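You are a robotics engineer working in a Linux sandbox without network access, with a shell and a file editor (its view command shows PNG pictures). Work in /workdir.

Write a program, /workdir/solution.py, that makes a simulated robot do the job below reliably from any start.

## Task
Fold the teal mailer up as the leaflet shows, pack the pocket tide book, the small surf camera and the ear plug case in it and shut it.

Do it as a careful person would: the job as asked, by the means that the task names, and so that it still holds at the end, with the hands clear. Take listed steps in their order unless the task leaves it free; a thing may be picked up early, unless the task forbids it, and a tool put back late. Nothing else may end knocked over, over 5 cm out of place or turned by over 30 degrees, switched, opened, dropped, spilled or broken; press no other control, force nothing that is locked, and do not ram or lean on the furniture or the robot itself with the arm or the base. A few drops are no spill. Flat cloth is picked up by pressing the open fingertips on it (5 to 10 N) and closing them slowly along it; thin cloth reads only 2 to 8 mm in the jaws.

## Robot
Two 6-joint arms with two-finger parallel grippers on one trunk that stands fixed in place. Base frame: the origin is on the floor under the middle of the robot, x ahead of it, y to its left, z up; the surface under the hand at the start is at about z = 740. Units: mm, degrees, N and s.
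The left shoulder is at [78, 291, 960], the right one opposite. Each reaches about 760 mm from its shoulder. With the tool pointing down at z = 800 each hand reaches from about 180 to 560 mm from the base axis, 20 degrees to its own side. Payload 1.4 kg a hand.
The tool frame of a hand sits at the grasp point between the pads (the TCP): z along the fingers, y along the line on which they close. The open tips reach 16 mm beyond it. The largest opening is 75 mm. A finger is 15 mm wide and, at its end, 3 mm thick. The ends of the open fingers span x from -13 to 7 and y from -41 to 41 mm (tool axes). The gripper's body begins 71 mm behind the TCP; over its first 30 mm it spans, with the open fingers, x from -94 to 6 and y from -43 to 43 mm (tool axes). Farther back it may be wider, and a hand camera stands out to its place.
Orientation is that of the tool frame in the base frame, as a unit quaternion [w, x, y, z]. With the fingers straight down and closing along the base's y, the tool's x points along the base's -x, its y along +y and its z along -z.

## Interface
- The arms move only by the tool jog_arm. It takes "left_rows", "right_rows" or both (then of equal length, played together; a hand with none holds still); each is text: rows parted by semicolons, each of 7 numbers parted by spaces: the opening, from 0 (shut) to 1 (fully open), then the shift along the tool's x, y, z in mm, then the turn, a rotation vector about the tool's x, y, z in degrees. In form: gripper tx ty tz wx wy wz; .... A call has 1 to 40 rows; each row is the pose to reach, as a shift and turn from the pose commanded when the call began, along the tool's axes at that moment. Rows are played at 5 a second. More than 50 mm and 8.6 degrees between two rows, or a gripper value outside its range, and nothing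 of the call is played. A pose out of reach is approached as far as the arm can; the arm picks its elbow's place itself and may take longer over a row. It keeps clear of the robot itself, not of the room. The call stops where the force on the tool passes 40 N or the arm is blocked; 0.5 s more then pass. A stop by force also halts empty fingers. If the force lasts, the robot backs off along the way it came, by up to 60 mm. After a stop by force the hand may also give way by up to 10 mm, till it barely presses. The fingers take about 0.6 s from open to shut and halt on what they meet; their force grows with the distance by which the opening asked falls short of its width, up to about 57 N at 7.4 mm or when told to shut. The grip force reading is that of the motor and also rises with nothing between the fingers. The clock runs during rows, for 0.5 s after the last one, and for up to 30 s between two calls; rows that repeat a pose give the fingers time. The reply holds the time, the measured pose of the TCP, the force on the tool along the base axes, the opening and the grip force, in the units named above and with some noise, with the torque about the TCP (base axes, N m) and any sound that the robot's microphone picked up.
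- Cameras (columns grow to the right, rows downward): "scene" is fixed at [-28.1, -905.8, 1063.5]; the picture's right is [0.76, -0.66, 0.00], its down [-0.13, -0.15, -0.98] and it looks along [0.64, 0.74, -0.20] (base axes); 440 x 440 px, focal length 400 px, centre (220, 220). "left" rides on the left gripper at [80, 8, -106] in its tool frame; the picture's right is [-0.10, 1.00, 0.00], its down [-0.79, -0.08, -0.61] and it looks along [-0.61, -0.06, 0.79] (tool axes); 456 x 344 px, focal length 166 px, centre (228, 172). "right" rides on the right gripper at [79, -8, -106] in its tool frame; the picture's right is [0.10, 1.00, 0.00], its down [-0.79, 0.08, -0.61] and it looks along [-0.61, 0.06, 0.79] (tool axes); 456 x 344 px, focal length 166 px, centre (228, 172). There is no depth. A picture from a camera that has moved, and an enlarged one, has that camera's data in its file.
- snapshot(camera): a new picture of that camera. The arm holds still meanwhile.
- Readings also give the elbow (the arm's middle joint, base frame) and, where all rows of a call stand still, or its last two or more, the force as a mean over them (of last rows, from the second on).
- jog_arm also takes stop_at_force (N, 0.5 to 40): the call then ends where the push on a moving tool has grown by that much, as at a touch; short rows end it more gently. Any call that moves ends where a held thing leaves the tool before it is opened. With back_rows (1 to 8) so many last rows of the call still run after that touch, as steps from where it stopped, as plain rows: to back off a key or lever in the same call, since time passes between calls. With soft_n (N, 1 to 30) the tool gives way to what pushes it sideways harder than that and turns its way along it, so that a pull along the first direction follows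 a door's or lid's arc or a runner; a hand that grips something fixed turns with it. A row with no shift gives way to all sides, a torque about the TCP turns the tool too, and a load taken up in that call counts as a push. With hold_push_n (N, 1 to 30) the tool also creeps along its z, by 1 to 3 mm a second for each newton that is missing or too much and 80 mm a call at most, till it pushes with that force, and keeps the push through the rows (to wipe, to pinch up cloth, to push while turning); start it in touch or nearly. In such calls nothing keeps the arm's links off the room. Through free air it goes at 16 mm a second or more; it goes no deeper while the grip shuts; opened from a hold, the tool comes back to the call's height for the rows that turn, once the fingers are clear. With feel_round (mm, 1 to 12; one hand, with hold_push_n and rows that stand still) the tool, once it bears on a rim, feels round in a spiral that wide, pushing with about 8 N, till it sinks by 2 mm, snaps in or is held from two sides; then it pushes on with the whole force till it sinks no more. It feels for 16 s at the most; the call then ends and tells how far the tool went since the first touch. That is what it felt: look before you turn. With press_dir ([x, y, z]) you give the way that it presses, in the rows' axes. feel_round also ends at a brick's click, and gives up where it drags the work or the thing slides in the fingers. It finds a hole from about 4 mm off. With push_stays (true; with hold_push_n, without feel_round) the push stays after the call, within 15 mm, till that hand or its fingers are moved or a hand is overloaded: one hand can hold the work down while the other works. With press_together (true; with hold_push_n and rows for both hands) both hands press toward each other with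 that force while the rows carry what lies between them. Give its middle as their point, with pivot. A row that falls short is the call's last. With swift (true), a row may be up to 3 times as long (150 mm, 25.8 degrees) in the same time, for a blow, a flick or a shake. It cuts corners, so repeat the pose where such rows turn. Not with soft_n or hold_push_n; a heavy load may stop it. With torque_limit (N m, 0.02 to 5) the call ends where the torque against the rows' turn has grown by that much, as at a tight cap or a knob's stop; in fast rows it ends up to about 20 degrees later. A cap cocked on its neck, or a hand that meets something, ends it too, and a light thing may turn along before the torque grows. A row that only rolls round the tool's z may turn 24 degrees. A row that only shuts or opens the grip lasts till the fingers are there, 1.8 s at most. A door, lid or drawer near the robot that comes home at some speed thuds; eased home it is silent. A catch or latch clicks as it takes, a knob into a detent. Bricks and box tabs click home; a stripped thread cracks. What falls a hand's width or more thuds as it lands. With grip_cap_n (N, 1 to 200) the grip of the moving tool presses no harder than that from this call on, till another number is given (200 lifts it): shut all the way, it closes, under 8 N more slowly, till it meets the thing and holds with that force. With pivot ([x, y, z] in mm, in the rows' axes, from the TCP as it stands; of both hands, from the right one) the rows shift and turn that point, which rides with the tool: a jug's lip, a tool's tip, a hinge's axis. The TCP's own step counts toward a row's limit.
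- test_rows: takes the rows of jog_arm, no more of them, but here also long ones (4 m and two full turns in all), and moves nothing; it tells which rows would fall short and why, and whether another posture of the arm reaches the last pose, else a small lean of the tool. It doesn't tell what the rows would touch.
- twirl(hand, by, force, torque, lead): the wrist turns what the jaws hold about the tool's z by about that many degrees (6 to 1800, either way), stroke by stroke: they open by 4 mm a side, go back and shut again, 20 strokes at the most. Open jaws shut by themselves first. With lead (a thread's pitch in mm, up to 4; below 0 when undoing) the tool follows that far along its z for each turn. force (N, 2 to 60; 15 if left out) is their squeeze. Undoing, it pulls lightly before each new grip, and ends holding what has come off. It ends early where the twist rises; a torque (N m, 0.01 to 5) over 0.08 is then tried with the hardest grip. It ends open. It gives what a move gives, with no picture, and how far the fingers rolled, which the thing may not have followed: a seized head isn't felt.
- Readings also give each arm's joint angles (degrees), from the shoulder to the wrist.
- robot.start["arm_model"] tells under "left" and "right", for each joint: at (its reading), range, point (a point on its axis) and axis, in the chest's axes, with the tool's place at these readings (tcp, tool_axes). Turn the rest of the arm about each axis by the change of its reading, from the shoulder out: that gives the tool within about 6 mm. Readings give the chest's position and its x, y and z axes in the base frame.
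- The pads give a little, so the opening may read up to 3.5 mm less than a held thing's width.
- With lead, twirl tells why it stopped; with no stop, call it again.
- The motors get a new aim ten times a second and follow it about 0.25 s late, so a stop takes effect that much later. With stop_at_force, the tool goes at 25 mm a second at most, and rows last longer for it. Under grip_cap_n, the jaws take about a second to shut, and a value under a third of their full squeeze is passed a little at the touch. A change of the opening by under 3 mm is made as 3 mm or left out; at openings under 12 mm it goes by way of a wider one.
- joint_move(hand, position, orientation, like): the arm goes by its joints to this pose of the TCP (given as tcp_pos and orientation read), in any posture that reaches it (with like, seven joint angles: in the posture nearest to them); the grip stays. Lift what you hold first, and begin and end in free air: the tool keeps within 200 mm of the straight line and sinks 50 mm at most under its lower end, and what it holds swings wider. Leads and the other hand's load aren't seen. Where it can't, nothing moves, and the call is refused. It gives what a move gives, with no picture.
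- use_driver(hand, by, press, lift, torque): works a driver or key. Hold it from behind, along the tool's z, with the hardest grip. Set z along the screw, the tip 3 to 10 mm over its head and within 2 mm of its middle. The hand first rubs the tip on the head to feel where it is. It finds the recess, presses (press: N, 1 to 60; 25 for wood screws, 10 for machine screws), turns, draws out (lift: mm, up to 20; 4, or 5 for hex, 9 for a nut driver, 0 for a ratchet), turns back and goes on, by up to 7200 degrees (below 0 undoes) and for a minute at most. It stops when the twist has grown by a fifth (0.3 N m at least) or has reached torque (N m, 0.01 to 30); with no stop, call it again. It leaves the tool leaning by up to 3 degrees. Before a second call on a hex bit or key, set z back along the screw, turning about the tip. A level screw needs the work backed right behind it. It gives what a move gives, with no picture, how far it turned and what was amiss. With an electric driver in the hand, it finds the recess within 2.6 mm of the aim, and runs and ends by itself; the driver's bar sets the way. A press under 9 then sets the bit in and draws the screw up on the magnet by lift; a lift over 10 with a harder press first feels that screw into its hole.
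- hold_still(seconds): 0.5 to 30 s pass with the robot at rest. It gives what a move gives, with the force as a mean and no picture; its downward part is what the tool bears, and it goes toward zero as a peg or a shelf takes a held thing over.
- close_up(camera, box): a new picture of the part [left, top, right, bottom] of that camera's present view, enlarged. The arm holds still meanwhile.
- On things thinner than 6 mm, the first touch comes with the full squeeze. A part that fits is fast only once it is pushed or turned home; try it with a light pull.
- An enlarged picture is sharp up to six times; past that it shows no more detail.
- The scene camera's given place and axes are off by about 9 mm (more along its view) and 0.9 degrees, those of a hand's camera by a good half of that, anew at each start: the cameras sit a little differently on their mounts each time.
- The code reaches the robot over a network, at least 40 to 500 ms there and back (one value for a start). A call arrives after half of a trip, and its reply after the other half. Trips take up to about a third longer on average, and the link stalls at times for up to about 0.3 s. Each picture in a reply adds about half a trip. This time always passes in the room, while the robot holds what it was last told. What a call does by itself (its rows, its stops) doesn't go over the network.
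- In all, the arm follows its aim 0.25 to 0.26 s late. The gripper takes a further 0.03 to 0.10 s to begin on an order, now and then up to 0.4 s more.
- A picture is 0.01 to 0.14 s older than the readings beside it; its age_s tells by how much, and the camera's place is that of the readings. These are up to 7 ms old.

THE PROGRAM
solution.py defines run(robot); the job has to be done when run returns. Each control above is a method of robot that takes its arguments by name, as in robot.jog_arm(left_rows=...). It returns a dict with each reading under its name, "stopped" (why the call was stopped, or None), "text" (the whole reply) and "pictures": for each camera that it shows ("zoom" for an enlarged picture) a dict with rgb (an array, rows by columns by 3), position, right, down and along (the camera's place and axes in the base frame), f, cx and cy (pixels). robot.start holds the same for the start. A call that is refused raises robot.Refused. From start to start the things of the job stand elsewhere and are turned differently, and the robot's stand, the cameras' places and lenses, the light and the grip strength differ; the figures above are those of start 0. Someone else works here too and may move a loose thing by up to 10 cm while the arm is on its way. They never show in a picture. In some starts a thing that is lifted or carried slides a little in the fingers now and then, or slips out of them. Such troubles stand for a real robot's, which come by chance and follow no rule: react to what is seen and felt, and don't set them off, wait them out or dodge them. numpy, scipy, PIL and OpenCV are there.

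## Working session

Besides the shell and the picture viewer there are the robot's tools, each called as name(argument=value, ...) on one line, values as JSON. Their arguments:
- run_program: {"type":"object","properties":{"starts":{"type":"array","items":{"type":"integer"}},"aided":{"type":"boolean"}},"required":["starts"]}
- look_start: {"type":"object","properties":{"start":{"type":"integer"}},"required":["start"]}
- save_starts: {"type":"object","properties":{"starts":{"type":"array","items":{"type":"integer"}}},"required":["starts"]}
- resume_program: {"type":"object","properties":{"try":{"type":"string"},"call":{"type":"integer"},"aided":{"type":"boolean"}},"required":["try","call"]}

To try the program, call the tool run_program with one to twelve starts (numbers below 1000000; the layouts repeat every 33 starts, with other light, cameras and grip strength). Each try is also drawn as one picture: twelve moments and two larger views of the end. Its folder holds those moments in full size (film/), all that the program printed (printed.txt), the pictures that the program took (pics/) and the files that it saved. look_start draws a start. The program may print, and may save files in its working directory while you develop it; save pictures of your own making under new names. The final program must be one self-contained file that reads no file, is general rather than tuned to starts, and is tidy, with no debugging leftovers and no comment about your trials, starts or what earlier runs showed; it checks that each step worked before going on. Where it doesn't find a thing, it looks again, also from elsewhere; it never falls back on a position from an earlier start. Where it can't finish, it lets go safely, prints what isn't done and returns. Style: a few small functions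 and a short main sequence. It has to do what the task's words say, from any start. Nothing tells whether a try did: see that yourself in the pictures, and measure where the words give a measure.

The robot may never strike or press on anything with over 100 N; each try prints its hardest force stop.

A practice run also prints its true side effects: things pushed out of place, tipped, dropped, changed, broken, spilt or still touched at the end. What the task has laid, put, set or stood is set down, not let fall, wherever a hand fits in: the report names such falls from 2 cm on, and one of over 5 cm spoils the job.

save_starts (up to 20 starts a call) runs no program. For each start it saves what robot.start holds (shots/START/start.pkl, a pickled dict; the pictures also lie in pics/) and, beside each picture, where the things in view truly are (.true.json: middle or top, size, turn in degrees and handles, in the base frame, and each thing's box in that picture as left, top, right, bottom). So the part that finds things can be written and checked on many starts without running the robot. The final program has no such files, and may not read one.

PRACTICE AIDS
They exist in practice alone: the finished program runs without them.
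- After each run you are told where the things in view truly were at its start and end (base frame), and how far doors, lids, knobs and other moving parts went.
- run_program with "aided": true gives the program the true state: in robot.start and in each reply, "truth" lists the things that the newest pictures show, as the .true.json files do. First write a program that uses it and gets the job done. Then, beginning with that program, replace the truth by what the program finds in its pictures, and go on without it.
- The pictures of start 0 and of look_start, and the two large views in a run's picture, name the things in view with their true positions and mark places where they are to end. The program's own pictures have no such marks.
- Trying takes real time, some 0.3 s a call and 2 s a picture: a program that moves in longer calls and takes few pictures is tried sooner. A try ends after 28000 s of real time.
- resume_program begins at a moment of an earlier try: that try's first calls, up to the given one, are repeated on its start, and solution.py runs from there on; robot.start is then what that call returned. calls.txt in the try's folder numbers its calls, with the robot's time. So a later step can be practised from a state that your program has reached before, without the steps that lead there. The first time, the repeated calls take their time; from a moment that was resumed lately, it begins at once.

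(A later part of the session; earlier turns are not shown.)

```bash
cd /workdir; cat dev/fold.py dev/lid.py
```

```text
# ---------------------------------------------------------------- folding

class Station:
    """A frame under the middle of the mailer's floor, with its axes about those of the robot."""

    def __init__(self, mailer):
        self.frame = mailer.frame @ pose(turn(-90 * round(mailer["yaw"] / 90) * Z))

    def hand(self, arm, at, lean=0, pitch=0, roll=0, yaw=0):
        return self.frame @ pose(turn(yaw * Z) @ slanted(arm.side, lean, pitch, roll), at)

    def way(self, direction):
        return self.frame[:3, :3] @ direction

    def shifted(self, by):
        other = copy.copy(self)
        other.frame = self.frame @ pose(p=by)
        return other


def raised(T, height):
    return pose(p=height * Z) @ T


def ray(side, angle):
    """The direction of a flap that lay out to this side and is folded up by the angle."""
    return vec(0, side * np.cos(np.radians(angle)), np.sin(np.radians(angle)))


def press(arm, T, force, opening=0):
    """Come down on the board or the table, gently, and push on it."""
    arm.move((raised(T, 10), opening), rest=0)
    play({arm: arm.plan([(T, opening, -2 * Z)], 18) + arm.plan([(T, opening, force * Z), (T, opening, force)], 40)})
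    note('  touch', arm.name, force[2], '%.1f' % (apply(arm.at, [(x, y * (opening / 2 + 2), 0) for x in (-5, 4.5) for y in (1, -1)])[:, 2].min() - TABLE))


def touch(arm, T, force, opening=0, above=60):
    """Go above a place and press on it."""
    arm.jump(raised(T, above))
    press(arm, T, force, opening)


def lift(arm, height=70):
    arm.move(raised(arm.aim, 10), raised(arm.aim, height), speed=100, rest=0)


def get_under(arm, station, x, edge, opening=30):
    """Push the outer finger against a flat flap's edge, and twist its corner in under it."""
    arm.bearing, push = vec(0, arm.side * opening / 2, 0), station.way(-7.5 * arm.side * Y)

    def pad(y, z, lean=12, pitch=-4, yaw=-6):
        return station.hand(arm, (x, arm.side * y, z), lean, pitch, 0, arm.side * yaw) @ pose(p=-arm.bearing)

    touch(arm, pad(edge + 9, 1), -5 * Z, opening, 40)
    felt = apply(arm.at, arm.bearing)[2] - TABLE
    arm.move((pad(edge, felt - 4), opening, push - 3 * Z), speed=30)
    arm.move(*[(pad(edge, felt - 2, *slant), opening, push + 2 * Z) for slant in ((), (22, 27, 0), (45, 28, 15))], speed=55)
    arm.move((pad(edge - 15, felt + 6, 48, 10, 5), opening, Z), speed=60)


def sweep(arm, station, x, crease, path, opening=0, lean=50, speed=80):
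    """Take the outer finger's end along (angle, radius, force) about a crease."""
    arm.bearing = vec(0, arm.side * opening / 2, 0)
    hinge = vec(x, arm.side * crease, BOARD / 2)
    arm.move(*[(station.hand(arm, hinge + radius * ray(arm.side, angle), lean) @ pose(p=-arm.bearing),
                opening, station.way(force * ray(arm.side, angle + 90))) for angle, radius, force in path], speed=speed)


def backed(T, distance):
    return T @ pose(p=-distance * Z)


def hold_floor(arm, station, force=14):
    """Press on the floor between the standing walls."""
    T = station.hand(arm, (-10, arm.side * 12, 4), 16, 25)
    arm.jump(station.hand(arm, (-70, arm.side * 190, 150), 22, 25))
    arm.move((raised(T, 100), 0), (raised(T, 40), 0), speed=160, rest=0)
    press(arm, T, -force * Z)


def break_front(arm, holder, station):
    """Hold the front wall down and lift the rest of the blank, so that the wall then stands off the table."""
    touch(holder, station.hand(holder, (0, -72, 4), 58), vec(0, 1, -15))
    get_under(arm, station, 0, 279)
    sweep(arm, station, 0, -54, [(a, 313, 1) for a in range(8, 57, 4)], 30, speed=100)
    arm.wait(2)
    sweep(arm, station, 0, -54, [(a, 313, 0) for a in (48, 40, 32, 24)], 30, speed=100)
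    lift(holder)
    sweep(arm, station, 0, -54, [(16, 313, 0), (8, 315, 0), (4, 322, 0), (4, 360, 0)], 30)
    lift(arm)
    park(holder)


def fold_back(arm, holder, station, angle):
    """Raise the lid and with it the back wall, and bend that far enough past square that it stays up."""
    touch(holder, station.hand(holder, (0, -25, 4), 58), vec(0, 1, -15))
    if angle < 12:
        get_under(arm, station, 0, 279)
        sweep(arm, station, 0, 54, [(a, 205, 1.5) for a in range(10, 51, 5)], 30)
        sweep(arm, station, 0, 54, [(35, 207, 0), (20, 210, 0), (12, 250, 0)], 30)
    else:
        arm.jump(station.hand(arm, (0, 310, 90), 50))
    sweep(arm, station, 0, 54, [(12, 250, 0), (12, 250, 0), (10, 200, 0)])
    sweep(arm, station, 0, 54, [(a, 200, 1.5) for a in range(20, 81, 10)] + [(80, 150, 2), (80, 100, 3), (85, 55, 4)]
          + [(a, 52, 5) for a in range(95, 166, 10)])
    arm.wait(10)
    sweep(arm, station, 0, 54, [(a, 52, 0) for a in (150, 120, 90, 60)] + [(45, 150, 0)])
    lift(holder)
    park(arm)


def fold_front(arm, holder, station, depth):
    """Raise the front wall in the same way, while the other hand reaches over the lid to hold the floor."""
    over = [station.hand(holder, (-110, 170, 255), 0, 25), station.hand(holder, (-110, -10, 255), 0, 25),
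            station.hand(holder, (-90, -10, 120), 0, 22), station.hand(holder, (-45, 9, 64), 0, 22)]
    holder.jump(over[0])
    holder.move((over[1], 0), *over[2:], speed=160)
    press(holder, station.hand(holder, (-45, 15, 4), 3, 22), vec(0, -2.5, -13))
    arm.jump(station.hand(arm, (30, -170, 70), 50))
    sweep(arm, station, 30, 54, [(6, 100, 0), (5, 80, 0)])
    sweep(arm, station, 30, 54, [(7, 60, 0), (12, 52, 1)], speed=30)
    sweep(arm, station, 30, 54, [(a, 50, 4) for a in range(20, 101, 10)])
    sweep(arm, station, 30, 54, [(a, a / 5 + 30, 5) for a in (110, 120, 130, 140)], 0, 60, 35)
    down = station.way(vec(0, 2, -6))
    arm.move((arm.aim, 0, down))        # from here on the push itself holds the mailer down
    holder.move(raised(holder.aim, 10), *over[:1:-1], speed=80)
    arm.move((pose(p=station.way(vec(0, 7, -depth))) @ arm.aim, 0, down), speed=20)
    arm.wait(10)
    sweep(arm, station, 30, 54, [(a, 56, 0) for a in (140, 120, 90, 60)] + [(45, 120, 0)], 0, 60)
    park(arm)
    holder.move(*over[1::-1], speed=160)


def set_mailer(arm, mailer, goal):
    """Take the front wall between the jaws, set it upright and bring the mailer to the goal."""
    held = pose(turn((90 - 90 * arm.side) * Z) @ slanted(arm.side, 0, 10), (-25 * arm.side, -55, 38))
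    grip = mailer.frame @ held
    arm.jump(raised(grip, 215) @ pose(turn(-12 * Y)))
    arm.move((raised(grip, 60), 50), speed=160, rest=0)
    arm.move((grip, 50), speed=80)
    arm.move((grip, 0), rest=3)
    arm.move(*[between(mailer.frame, goal, share) @ held for share in np.linspace(0, 1, 10)], rest=3)
    arm.move((arm.at, 30), rest=2)
    arm.move(raised(arm.aim, 70), pose(slanted(arm.side, 20, 20), apply(goal, (-150 * arm.side, -90, 170))), rest=0)


def fold_ear(arm, station, end, peak):
    """Push an ear of the front (end -1) or back (end 1) wall in, far enough past square that it stays."""
    def at(angle, force):
        c, s = np.cos(np.radians(angle)), np.sin(np.radians(angle))
        along, push = vec(-end * s, arm.side * c, 0), vec(-end * c, -arm.side * s, 0)
        late = np.clip((angle - 95) / 60, 0, 1)
        slant = (60 - 10 * late, 10, 0, 45 * late * arm.side) if end > 0 else (60, np.clip(angle / 6, 0, 14))
        root = vec(end * 54, arm.side * 87.4, np.interp(angle, (0, 90, 150), (21, 30, 24)))
        radius = np.interp(angle, (0, 80, 120), (29, 32 - 2.5 * end, 35))
        return station.hand(arm, root + radius * along - 5 * push, *slant), 0, station.way(force * push)

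    arm.bearing = np.zeros(3)
    start = station.hand(arm, (96 if end > 0 else -86, arm.side * 118, 24), 60, 14 if end > 0 else 0)
    arm.jump(raised(backed(start, 70), 30))
    arm.move((backed(start, 50), 0), start, rest=0)
    arm.move(*[at(angle, 1.5) for angle in range(-10, 91, 20)], speed=55)
    if np.linalg.norm((arm.at - arm.aim)[:3, 3]) < 11:      # else the finger is caught, and would overturn the wall
        arm.move(*[at(angle, 2) for angle in np.linspace(100, peak, 6)], speed=80)
        arm.wait(8)
        arm.move(at(140, 0), at(115, 0), speed=110, rest=0)
    arm.move(at(90, 0), at(65, 0), backed(at(65, 0)[0], 60), speed=110, rest=0)


def release_floor(arm, station):
    lift(arm, 100)
    arm.move(station.hand(arm, (-70, arm.side * 190, 150), 22, 25), speed=200, rest=0)


def erect(arm, station, end, low=False):
    """Push the front (end -1) or back (end 1) wall upright from outside; low, the hand passes under the lid's wing."""
    def at(x):
        if low:
            return station.hand(arm, (x, arm.side * 78, 32), 69, (x - 58) * 0.43)
        return station.hand(arm, (end * x, arm.side * 76, 45), 63, 18 * (end < 0))

    start = at(92 + 4 * end)
    arm.jump(raised(backed(start, 90), 20))
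    arm.move((backed(start, 70), 0), start, rest=0)
    arm.move((at(56), 0, station.way((2 if low else 1.5) * -end * X)), speed=50, rest=15)
    arm.move(start, backed(start, 90), rest=0)


def raise_side(arm, station):
    """Fold an outer side wall up against the ears."""
    get_under(arm, station, 0, 222.5)
    sweep(arm, station, 0, 90.7, [(a, 118, 1.5) for a in range(15, 91, 5)], 30, 54)
    sweep(arm, station, 0, 90.7, [(a, 120, 0) for a in (70, 50, 35)] + [(25, 130, 0), (20, 175, 0)], 30, 54, 120)


def roll_wall(arm, station):
    """Push a raised side wall upright and fold its inner half over till it points into the box."""
    side = arm.side

    def pushing(centre, radius, angle, force, lean, pitch=25, opening=0, x=-8):
        at = vec(x, side * centre[0], centre[1]) + radius * ray(side, angle)
        T = station.hand(arm, at, lean, pitch) @ pose(p=side * opening / 2 * Y)
        return T, opening, station.way(force * ray(side, angle + 90))

    arm.bearing = np.zeros(3)
    arm.jump(pushing((90.7, 1.4), 190, 25, 0, 50, 10)[0])
    arm.move(pushing((90.7, 1.4), 170, 18, 0, 50, 8), pushing((90.7, 1.4), 110, 20, 0, 50, 8), rest=0)
    arm.move(*[pushing((90.7, 1.4), 110, a, 1.5, 50, min(a / 2.5, 25)) for a in range(30, 91, 10)], speed=80)
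    arm.bearing = vec(0, side * 15, 0)
    arm.move(*[pushing((90.7, 64.5), 46, a, 2.5, 50 - (a - 90) / 3, 25 + (a - 90) / 3, min(a - 80, 66), -8 + 0.6 * (a - 90))
               for a in range(100, 151, 10)], speed=60)
    arm.move(*[pushing((88, 66), 44, a, 3, 22, 45, 66, 28) for a in range(160, 181, 10)], speed=60)


def lock_wall(arm, station):
    """Close the jaws round a side wall, and press on its top with the palm till the tabs click into the floor."""
    def jaws(inner, opening, z, force, lean=0):
        T = station.hand(arm, (30, arm.side * inner, z), lean, 45) @ pose(p=arm.side * opening / 2 * Y)
        return T, opening, -force * Z

    arm.move(jaws(44, 62, 60, 3, 10), jaws(45, 54, 52, 3), speed=40)
    arm.move(jaws(47, 50, 40, 3), jaws(54, 42, 32, 3), speed=30)
    arm.move(jaws(63, 32, 28, 2), jaws(72, 21, 26, 1), speed=20)
    arm.bearing, clicks = vec(4, 0, -80), arm.clicks
    arm.move(jaws(87.4, 0, 23, 0), speed=20, rest=5, grip_cap_n=200)
    station = station.shifted(0.7 * station.way(Y) @ (arm.at - arm.aim)[:3, 3] * Y)
    for tries in range(5):
        arm.move(jaws(75, 18, 24, 1), speed=20, rest=3, grip_cap_n=200)
        if tries > 1 and arm.side < 0:      # an ear is in the way where its wall leans out
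            for end in (1, -1) if tries % 2 else (-1, 1):
                erect(arm.other, station.shifted(8 * X), end)
        arm.move(jaws(87.4, 0, 22, 0), speed=20, rest=5, grip_cap_n=200)
        if not 5 < arm.width < 15:
            raise Trouble("the wall is not between the jaws")
        arm.move(jaws(87.4, 0, 22, 0), rest=2, grip_cap_n=7)
        arm.move(jaws(87.4, 0, 15, 8), jaws(87.4, 0, 14, 23), speed=18, rest=4, may_stop=True)
        arm.move(jaws(87.4, 0, 16, 2), speed=40)
        if arm.clicks >= clicks + (2 if tries < 2 else 1):
            arm.move((arm.at, 30), rest=3, grip_cap_n=200)
            arm.bearing = np.zeros(3)
            lift(arm, 80)
            return True
# ---------------------------------------------------------------- the lid

HINGE = vec(54.8, 0, 64.4)      # of the lid, in a station's frame


def forward_by(angle):
    """The direction of a flap that stood upright and is folded toward the front by the angle."""
    return turn(-angle * Y) @ Z


def hold_wall(arm, station, force=12):
    """Grip the side wall near its front end and press the mailer down by it."""
    T = station.hand(arm, (-28, arm.side * 87.4, 39), 0, 53)
    arm.jump(raised(T, 70))
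    arm.move((raised(T, 45), 34), rest=0)
    arm.move((T, 34), (T, 0), speed=60, rest=3)
    arm.move((T, 0, -force * Z), speed=30)


def release_wall(arm):
    arm.move(raised(arm.aim, 0), speed=40, rest=0)
    arm.move((arm.aim, 34), rest=2)
    lift(arm)


def fold_tuck(arm, station, start, peak):
    """Take the tuck flap from the side and turn it as far as the wrist rolls; the outer finger then bends it on."""
    def at(angle, opening=0, gap=0, force=0 * Z, out=0):
        crease = station.frame @ pose(turn(-angle * Y), HINGE + 104.7 * Z)
        behind = turn(max(angle - 106, 0) * Y)
        place = vec(0, arm.side * (52 + out), 42 + max(angle - 106, 0) / 8) - gap / 2 * behind @ X
        return crease @ pose(behind @ slanted(arm.side, 91 - out / 7, 0, 90), place), opening + gap, station.way(force)

    arm.jump(at(start, out=130)[0])
    arm.move(at(start, 40, out=110), at(start, 40), rest=0)
    arm.move(at(start), rest=3)
    arm.move(*[at(angle, force=1.5 * X) for angle in np.linspace(start + 10, 106, 9)], speed=100)
    arm.follow(*[at(angle, 0, 22, 3 * forward_by(205)) for angle in np.linspace(110, peak, 4)], limit=2)
    arm.wait(8)
    arm.move(at(125, 0, 22), at(106, 0, 22), at(90, 30), at(78, 36), at(78, 36, out=110), speed=100, rest=0)


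def fold_wing(arm, station, peak):
    """Push a wing of the upright lid in, far enough past square that it stays."""
    def at(angle, force):
        c, s = np.cos(np.radians(angle)), np.sin(np.radians(angle))
        along, push = vec(-s, arm.side * c, 0), vec(-c, -arm.side * s, 0)
        late = np.clip((angle - 85) / 60, 0, 1)
        slant = (62 - 4 * late, 4 + 6 * late, 0, 45 * late * arm.side)
        root = vec(HINGE[0] - 1.5 * force * c, arm.side * 79.6, 116 - angle / 20)
        radius = np.interp(angle, (10, 40, 75, 110), (40, 45, 45, 40))
        return station.hand(arm, root + radius * along - 5 * push, *slant), 0, station.way(force * (push + 0.3 * max(c, 0) * Z))

    start = station.hand(arm, (HINGE[0] + 30, arm.side * 120, 116), 62, 4)
    arm.jump(raised(backed(start, 70), 10))
    arm.move((backed(start, 50), 0), start, at(-5, 0), rest=0)
    arm.follow(*[at(angle, 3) for angle in (10, 30, 48, 64, 80, *np.linspace(100, peak, 4))], speed=80, limit=5, pushes=3)
    arm.wait(8)
    arm.move(*[at(angle, 0) for angle in (140, 115, 90, 65)], backed(at(65, 0)[0], 60), speed=110, rest=0)


def press_lid(arm, station, *way):
    """Take the fingers' ends along (angle of the lid, push) on the lid's outer face."""
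    arm.move(*[(station.hand(arm, HINGE + 78 * forward_by(lid) + 2 * forward_by(lid - 90) + 45 * arm.side * Y, 50), 0,
                station.way(push * forward_by(lid + 90))) for lid, push in way], speed=45)


def lead_tuck(arm, station, lid, tuck):
    """Pinch lid and tuck flap together and lead the flap in behind the front wall, while the other hand steadies the mailer."""
    def pinching(lid, tuck, pitch, clear, force):
        crease = HINGE + 104.7 * forward_by(lid) + 15 * arm.side * Y
        front = crease + 43 * forward_by(lid + tuck) + 2 * forward_by(lid + tuck - 90)
        out, across = forward_by(lid - 90), forward_by(pitch - 90)
        opening = min((clear + 1.5 - (front - HINGE) @ out) / (across @ out), 72)
        T = pose(turn(-pitch * Y) @ slanted(arm.side, 20, 0, 90), front + opening / 2 * across)
        return station.frame @ T, opening, station.way(force)

    def carry(*angles):
        for angle in angles:
            force = 2.9 * forward_by(angle + 90) - (2 - angle / 50) * forward_by(angle)
            arm.move(pinching(angle, 116, angle - 15, 0, force), speed=50)

    other, upright = arm.other, lid < 25
    on_wall = station.hand(other, (-25, other.side * 80, 71), 68)
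    if upright:
        touch(other, on_wall, -8 * Z, above=40)
    first, opening, _ = pinching(lid, min(tuck, 88) - 15, max(lid - 35, 8), 20, 0 * Z)
    arm.jump(raised(first, 30))
    arm.move((raised(first, 25), opening), first, rest=0)
    lid = min(lid, 40)
    closing = (85, 35, 4, 10, 0.5), (98, 28, 0, 4, 1.5), (110, 22, -4, 1, 2), (116, 17, -8, 0, 2)
    arm.move(*[pinching(lid, angle, max(lid - behind, pitch), clear, force * forward_by(192))
               for angle, behind, pitch, clear, force in closing], speed=50)
    if upright:
        carry(*np.linspace(lid + 10, 37, 3))
        other.move(raised(on_wall, 10), backed(raised(on_wall, 25), 60), speed=80, rest=0)
    carry(49, 61)
    other.jump(station.hand(other, (20, 150 * other.side, 175), 50), 0.5)
    press_lid(other, station, (40, 0), (50, 0), (60, 3), (67, 3.5))
    arm.move((backed(arm.at, 6), arm.opening + 8), speed=40, rest=2)
    arm.move(raised(backed(arm.aim, 15), 5), raised(backed(arm.aim, 70), 20), speed=60)


def shut_lid(arm, station, lid, tuck):
    """Press the lid home, once its flap is in; tell whether it went all the way down."""
    if lid < 60:
        lead_tuck(arm.other, station, lid, tuck)
    else:
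        arm.jump(station.hand(arm, (20, 150 * arm.side, 175), 50), 0.5)
        press_lid(arm, station, (40, 0), (50, 0), (62, 1))
    press_lid(arm, station, (78, 4), (91, 5), (91, 9))
    arm.wait(20)
    home = arm.at[2, 3] < TABLE + 71
    lift(arm)
    return home
```

```bash
cd /workdir; cat dev/leaf.py; cat /tmp/when.py; cat dev/off.py; cat dev/smoke.py; cat dev/mk.sh dev/br.sh
```

```text
import sys,glob,json,os,numpy as np,cv2
from scipy.optimize import least_squares
def cam(d):
    j=json.load(open(d+'/pics/000_scene.json')); return np.array(j['position']),np.array([j['right'],j['down'],j['along']]),j['f']*400/440
def frame(f): return cv2.imread(f)[:,120:520]
def proj(c,P):
    q=(P-c[0])@c[1].T; return q[...,:2]/q[...,2:]*c[2]+199.5
def ray(c,uv): return np.array([(uv[0]-199.5)/c[2],(uv[1]-199.5)/c[2],1])@c[1]
c0=cam('/workdir/runs/137_start339')
px=lambda u,v:(200+u/4-0.5,40+v/4-0.5)
def ontab(uv,z=742):
    r=ray(c0,uv); return c0[0]+r*(z-c0[0][2])/r[2]
BL,BR=ontab(px(145,592)),ontab(px(620,1088)); ex=(BR-BL)/np.linalg.norm(BR-BL); W=np.linalg.norm(BR-BL)
r=ray(c0,px(419,104)); TL=c0[0]+r*((BL-c0[0])@ex)/(r@ex); H=np.linalg.norm(TL-BL); lean=np.arcsin((TL-BL)[2]/H)
def pts(p,st):
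    a=np.radians(p[2]); ex=np.array([np.cos(a),np.sin(a),0]); n=np.array([-ex[1],ex[0],0]); up=n*np.cos(lean)+np.array([0,0,np.sin(lean)])
    st=np.asarray(st,float); return np.array([p[0],p[1],742+H/2*np.sin(lean)])+(st[...,:1]-W/2)*ex+(st[...,1:]-H/2)*up
mid=BL+(BR-BL)/2+(TL-BL)/2; p0=[mid[0],mid[1],np.degrees(np.arctan2(ex[1],ex[0]))]
S,T=np.meshgrid(np.arange(0,W,2.),np.arange(0,H,2.)); ST=np.stack([S,T],-1)
def rect(c,im,p):
    uv=proj(c,pts(p,ST)).astype('f4'); g=cv2.cvtColor(im,cv2.COLOR_BGR2GRAY).astype('f4')
    ok=(uv>1).all(-1)&(uv<398).all(-1); return cv2.remap(g,uv[...,0],uv[...,1],cv2.INTER_LINEAR),ok
TP,TOK=rect(c0,frame('/workdir/runs/137_start339/film/11_1644s.png'),p0)
def score(c,im,p,b):
    g,ok=rect(c,im,p); ok=ok&TOK
    if ok.sum()<0.3*TOK.sum(): return -1
    a=cv2.GaussianBlur(g,(0,0),b)[ok]; t=cv2.GaussianBlur(TP,(0,0),b)[ok]
    return np.corrcoef(a,t)[0,1]
def fit(c,im,p=None):
    from scipy.optimize import minimize
    if p is None:
        cand=sorted([(score(c,im,[x,y,a],5),x,y,a) for x in range(560,900,20) for y in range(-560,-200,24) for a in (-90,-105,-75)],reverse=True)[:4]
        cand=[k[1:] for k in cand]
    else: cand=[np.array(p)+d for d in ([0,0,0],[20,0,4],[40,0,8],[20,0,-4],[20,-20,0])]
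    best=None
    for q in cand:
        for b in (4,1):
            q=np.array(q,float); r=minimize(lambda p:-score(c,im,p,b),q,method='Nelder-Mead',options=dict(xatol=.2,fatol=1e-4,initial_simplex=q+np.array([[0,0,0],[b*2,0,0],[0,b*2,0],[0,0,b]]))); q=r.x
        if best is None or r.fun<best.fun: best=r
    return best.x,-best.fun
def one(d):
    c=cam(d); fs=sorted(glob.glob(d+'/film/*.png'))
    a,sa=fit(c,frame(fs[0])); b,sb=fit(c,frame(fs[-1]),a)
    bl=pts(a,[0,0]); s=int(d.split('start')[-1])
    return '%s L%2d start %s (%.2f) corner %s  moved %5.1f mm %5.1f deg (%.2f)'%(os.path.basename(d),s%33,np.round(a),sa,np.round(bl[:2]),np.hypot(*(b-a)[:2]),(b-a)[2],sb)
if __name__=='__main__':
    print(BL,BR,TL,W,H,np.degrees(lean),p0)
    from multiprocessing import Pool
    ds=sum([sorted(glob.glob('/workdir/runs/%s_start*'%n)) for n in sys.argv[1:]],[])
    with Pool(4) as P:
        for l in P.imap(one,ds): print(l,flush=True)
import sys,glob,os,numpy as np
sys.path.insert(0,'/workdir/dev')
from leaf import *
from scipy.optimize import minimize
def track(d):
    c=cam(d); fs=sorted(glob.glob(d+'/film/*.png')); p,_=fit(c,frame(fs[0])); out=[]; p0=p
    for f in fs[1:]:
        q,s=fit(c,frame(f),p)
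        if np.hypot(*(q-p)[:2])>4 and s>0.6: out.append('%s:%+.0f,%+.0f,%+.0f'%(os.path.basename(f)[3:-4],*(q-p)))
        if s>0.6: p=q
    st=''
    if os.path.exists(d+'/log.txt'):
        import re
        st=' | '.join(re.findall(r'OK (.*) t\d+',l)[0][:14]+' '+l.split()[-1] for l in open(d+'/log.txt') if l.startswith('OK '))
    return os.path.basename(d)+' L%d '%(int(d.split('start')[-1])%33)+' '.join(out)+'\n   '+st
from multiprocessing import Pool
with Pool(2) as P:
    for l in P.imap(track,['/workdir/runs/'+n for n in sys.argv[1:]]): print(l)
"""offline helpers: fake arms, clearance of hand vs mailer, drawing"""
import sys
src=''.join(open('/workdir/dev/'+f).read() for f in ('core.py','model.py','vis.py','survey.py','fold.py','slide.py','items.py','lid.py','stand.py'))
exec(src)
np.set_printoptions(precision=1, suppress=True, linewidth=200)
def note(*a): pass
def watch(*a): pass
class FakeRobot:
    start={s+k:v for s,y in (('left',150),('right',-150)) for k,v in (('_orientation',[0,0,1,0]),('_tcp_pos',[300,y,950]),('_grip_width',75))}
def fake(): return both_arms(FakeRobot())
def hand_parts(opening):
    parts=[]
    prof=[(0,-5,2.5),(30,-32,8),(45,-46,14),(60,-68,20),(78,-92,26)]
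    for s in (1,-1):
        for (z0,x0,t0),(z1,x1,t1) in zip(prof,prof[1:]):
            parts.append(np.array([(x,s*(opening/2+y),-z) for z,xx,t in ((z0,x0,t0),(z1,x1,t1)) for x in (4.5,xx) for y in (0,min(t,max(43-opening/2,5+t/3)))]))
    parts.append(np.array([(x,y,-z) for z in (80,190) for x in (4,-96) for y in (-43,43)],float))
    parts.append(np.array([(x,y,-z) for z in (105,150) for x in (4,100) for y in (-25,25)],float))
    return parts
def cloud(opening):
    out=[];lab=[]
    for i,p in enumerate(hand_parts(opening)):
        n=9 if i<8 else 15
        g=np.linspace(0,1,n); a,b,c=[v.ravel()[:,None] for v in np.meshgrid(g,g,g,indexing='ij')]
        keep=((a%1==0)|(b%1==0)|(c%1==0)).ravel()
        P=p.reshape(2,2,2,3); q=0
        for u in (0,1):
            for v in (0,1):
                for w in (0,1): q=q+P[u,v,w]*(a if u else 1-a)*(b if v else 1-b)*(c if w else 1-c)
        out.append(q[keep])
    return np.concatenate(out)
def dist_poly(P,shape):
    s=shape[:,:2]; e=np.roll(s,-1,0)-s; d=P[:,None,:2]-s
    cr=e[:,0]*d[...,1]-e[:,1]*d[...,0]; ins=np.all(cr>=0,1)|np.all(cr<=0,1)
    t=np.clip((d*e).sum(-1)/(e*e).sum(-1),0,1); dd=np.linalg.norm(d-t[...,None]*e,axis=-1).min(1)
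    return np.hypot(np.where(ins,0,dd),P[:,2]-1.4)-1.4
def sname(n): return n[:2] if isinstance(n,str) else ('R' if n[1]>0 else 'L')+''.join(w[0] for w in n[0].split())
def clear(T,opening,m,lim=12,skip=8):
    C=cloud(opening); C=C[C[:,2]<-skip]; P=apply(T,C); out=[]
    for name,A in m.poses().items():
        d=dist_poly(apply(inv(A),P),PANELS[name][3]); i=d.argmin()
        if d[i]<lim: out.append('%s%.0f@%.0f'%(sname(name),d[i],-C[i,2]))
    z=P[:,2].min()-TABLE
    if z<lim: out.append('table%.0f'%z)
    return ' '.join(out)
def draw(path,scenes,scale=0.9):
    rows=[]
    for m,hands in scenes:
        c=m.frame[:3,3]+(0,0,80); ims=[]
        for ax in (np.array([[0,-1,0],[-1,0,0]]),np.array([[0,-1,0],[0,0,-1]]),np.array([[1,0,0],[0,0,-1]])):
            im=np.full((400,500,3),255,np.uint8); f=lambda p:np.round(((p-c)@ax.T)*scale+(250,230 if ax[1,2] else 200)).astype(np.int32)
            for s in m.shapes().values(): cv2.polylines(im,[f(s)],True,(140,140,0),1,cv2.LINE_AA)
            for T,o in hands:
                for p in hand_parts(o): cv2.polylines(im,[cv2.convexHull(f(apply(T,p)))],True,(0,0,200),1,cv2.LINE_AA)
            ims.append(im)
        rows.append(np.hstack(ims))
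    cv2.imwrite(path,np.vstack(rows))
class Dry:
    """records way points instead of moving"""
    def __init__(self): self.start=FakeRobot.start; self.log=[]
    def hold_still(self,**k): return {}
def dry():
    rob=Dry(); arms=both_arms(rob)
    def plan(self,way,speed):
        for p in way:
            T,o,f=(tuple(p)+(None,None))[:3] if isinstance(p,tuple) else (p,None,None)
            self.opening=self.opening if o is None else o; T=self.within(T); self.aim=T; self.q=self.joints(T); rob.log.append((self,T,self.opening))
        return []
    Arm.plan=plan; Arm.jump=lambda self,T: plan(self,[T],0)
    globals()['play']=lambda *a,**k: {}; globals()['look']=lambda *a: None
    return rob,arms
def report(rob,m,skip=(),lim=8):
    for arm,T,o in rob.log:
        c=' '.join(w for w in clear(T,o,m,lim).split() if not any(w.startswith(k) and not w[len(k)].isalpha() for k in skip))
        if c or not arm.reaches(T): print(arm.name[0],(T[:3,3]-m.frame[:3,3]).round(),o,c,'' if arm.reaches(T) else 'UNREACH')
    rob.log.clear()
"""runs solution.py against a perfect, contact-free robot: catches errors and unreachable poses. usage: smoke.py rundir"""
import sys, os, pickle, numpy as np
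things = pickle.load(open('/workdir/runs/%s/things.pkl' % sys.argv[1], 'rb'))
start = pickle.load(open('/workdir/shots/18/start.pkl', 'rb'))
os.makedirs('/tmp/smoke', exist_ok=True); os.chdir('/tmp/smoke')
exec(open('/workdir/solution.py').read())
class Fake:
    Refused = RuntimeError
    def __init__(s):
        s.T = {n: pose(FLIP, (290, 380 * k, 940)) for n, k in (('left', 1), ('right', -1))}; s.w = {'left': 75, 'right': 75}; s.t = 0
        s.start = s.reply()
    def reply(s):
        r = dict(stopped=None, text='click', time_s=s.t, truth=things, pictures={**start['pictures'], 'zoom': start['pictures']['left']})
        for n, T in s.T.items():
            x, y, z, w = Rotation.from_matrix(T[:3, :3]).as_quat()
            r.update({n + '_orientation': [w, x, y, z], n + '_tcp_pos': T[:3, 3].tolist(), n + '_grip_width': s.w[n], n + '_wrist_force': [0, 0, 0]})
        return r
    def jog_arm(s, **k):
        for n in s.T:
            if n + '_rows' in k:
                rows = np.array([[float(v) for v in r.split()] for r in k[n + '_rows'].split(';')])
                P = [np.eye(4)] + [small(r[1:]) for r in rows]
                for a, b in zip(P, P[1:]):
                    d = inv(a) @ b
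                    assert np.linalg.norm(d[:3, 3]) <= 50 and np.linalg.norm(turn_of(d[:3, :3])) <= 8.6, 'row too long'
                s.T[n] = s.T[n] @ P[-1]; s.w[n] = rows[-1, 0] * 75; s.t += len(rows) / 5
        return s.reply()
    def joint_move(s, hand, position, orientation, like):
        s.T[hand] = pose(Rotation.from_quat(orientation[1:] + orientation[:1]).as_matrix(), position); s.t += 2; return s.reply()
    def snapshot(s, **k): return s.reply()
    close_up = hold_still = snapshot
_within = Arm.within
def within(self, T):
    U = _within(self, T); a = np.linalg.norm(turn_of(U[:3, :3].T @ T[:3, :3]))
    if a > 3: builtins.print('tilted', self.name, T[:3, 3].round(), round(a))
    return U
Arm.within = within
run(Fake())
if 'Traceback' in open('log.txt').read(): builtins.print(open('log.txt').read()[-700:])
#!/bin/sh
# mk.sh "python statements that set CONFIG" [extra file]
cd /workdir/dev; cat core.py model.py vis.py survey.py aid.py fold.py slide.py items.py lid.py stand.py main.py $2 > ../solution.py; printf '%s\nrun = guarded(run)\n' "CONFIG.update($1)" >> ../solution.py; python3 -m py_compile ../solution.py
#!/bin/sh
# br.sh RUN: brief of a dev run
for d in /workdir/runs/$1_*; do echo "== ${d##*/}: $(awk '/^.stage 4 /{on=1} /^.stage 5 /{on=0} on' $d/log.txt | grep "touch\| see" | awk '/touch/{printf "%s%.0f ", substr($2,1,1),$4} /see/{printf "%s %s %s ", $2,$3,$4}')"; grep "TROUBLE\|AGAIN" $d/log.txt | cut -c1-110; grep "in box" $d/log.txt | tail -3 | tr '\n' ' ' | sed 's/ *in box//g'; echo; done
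```

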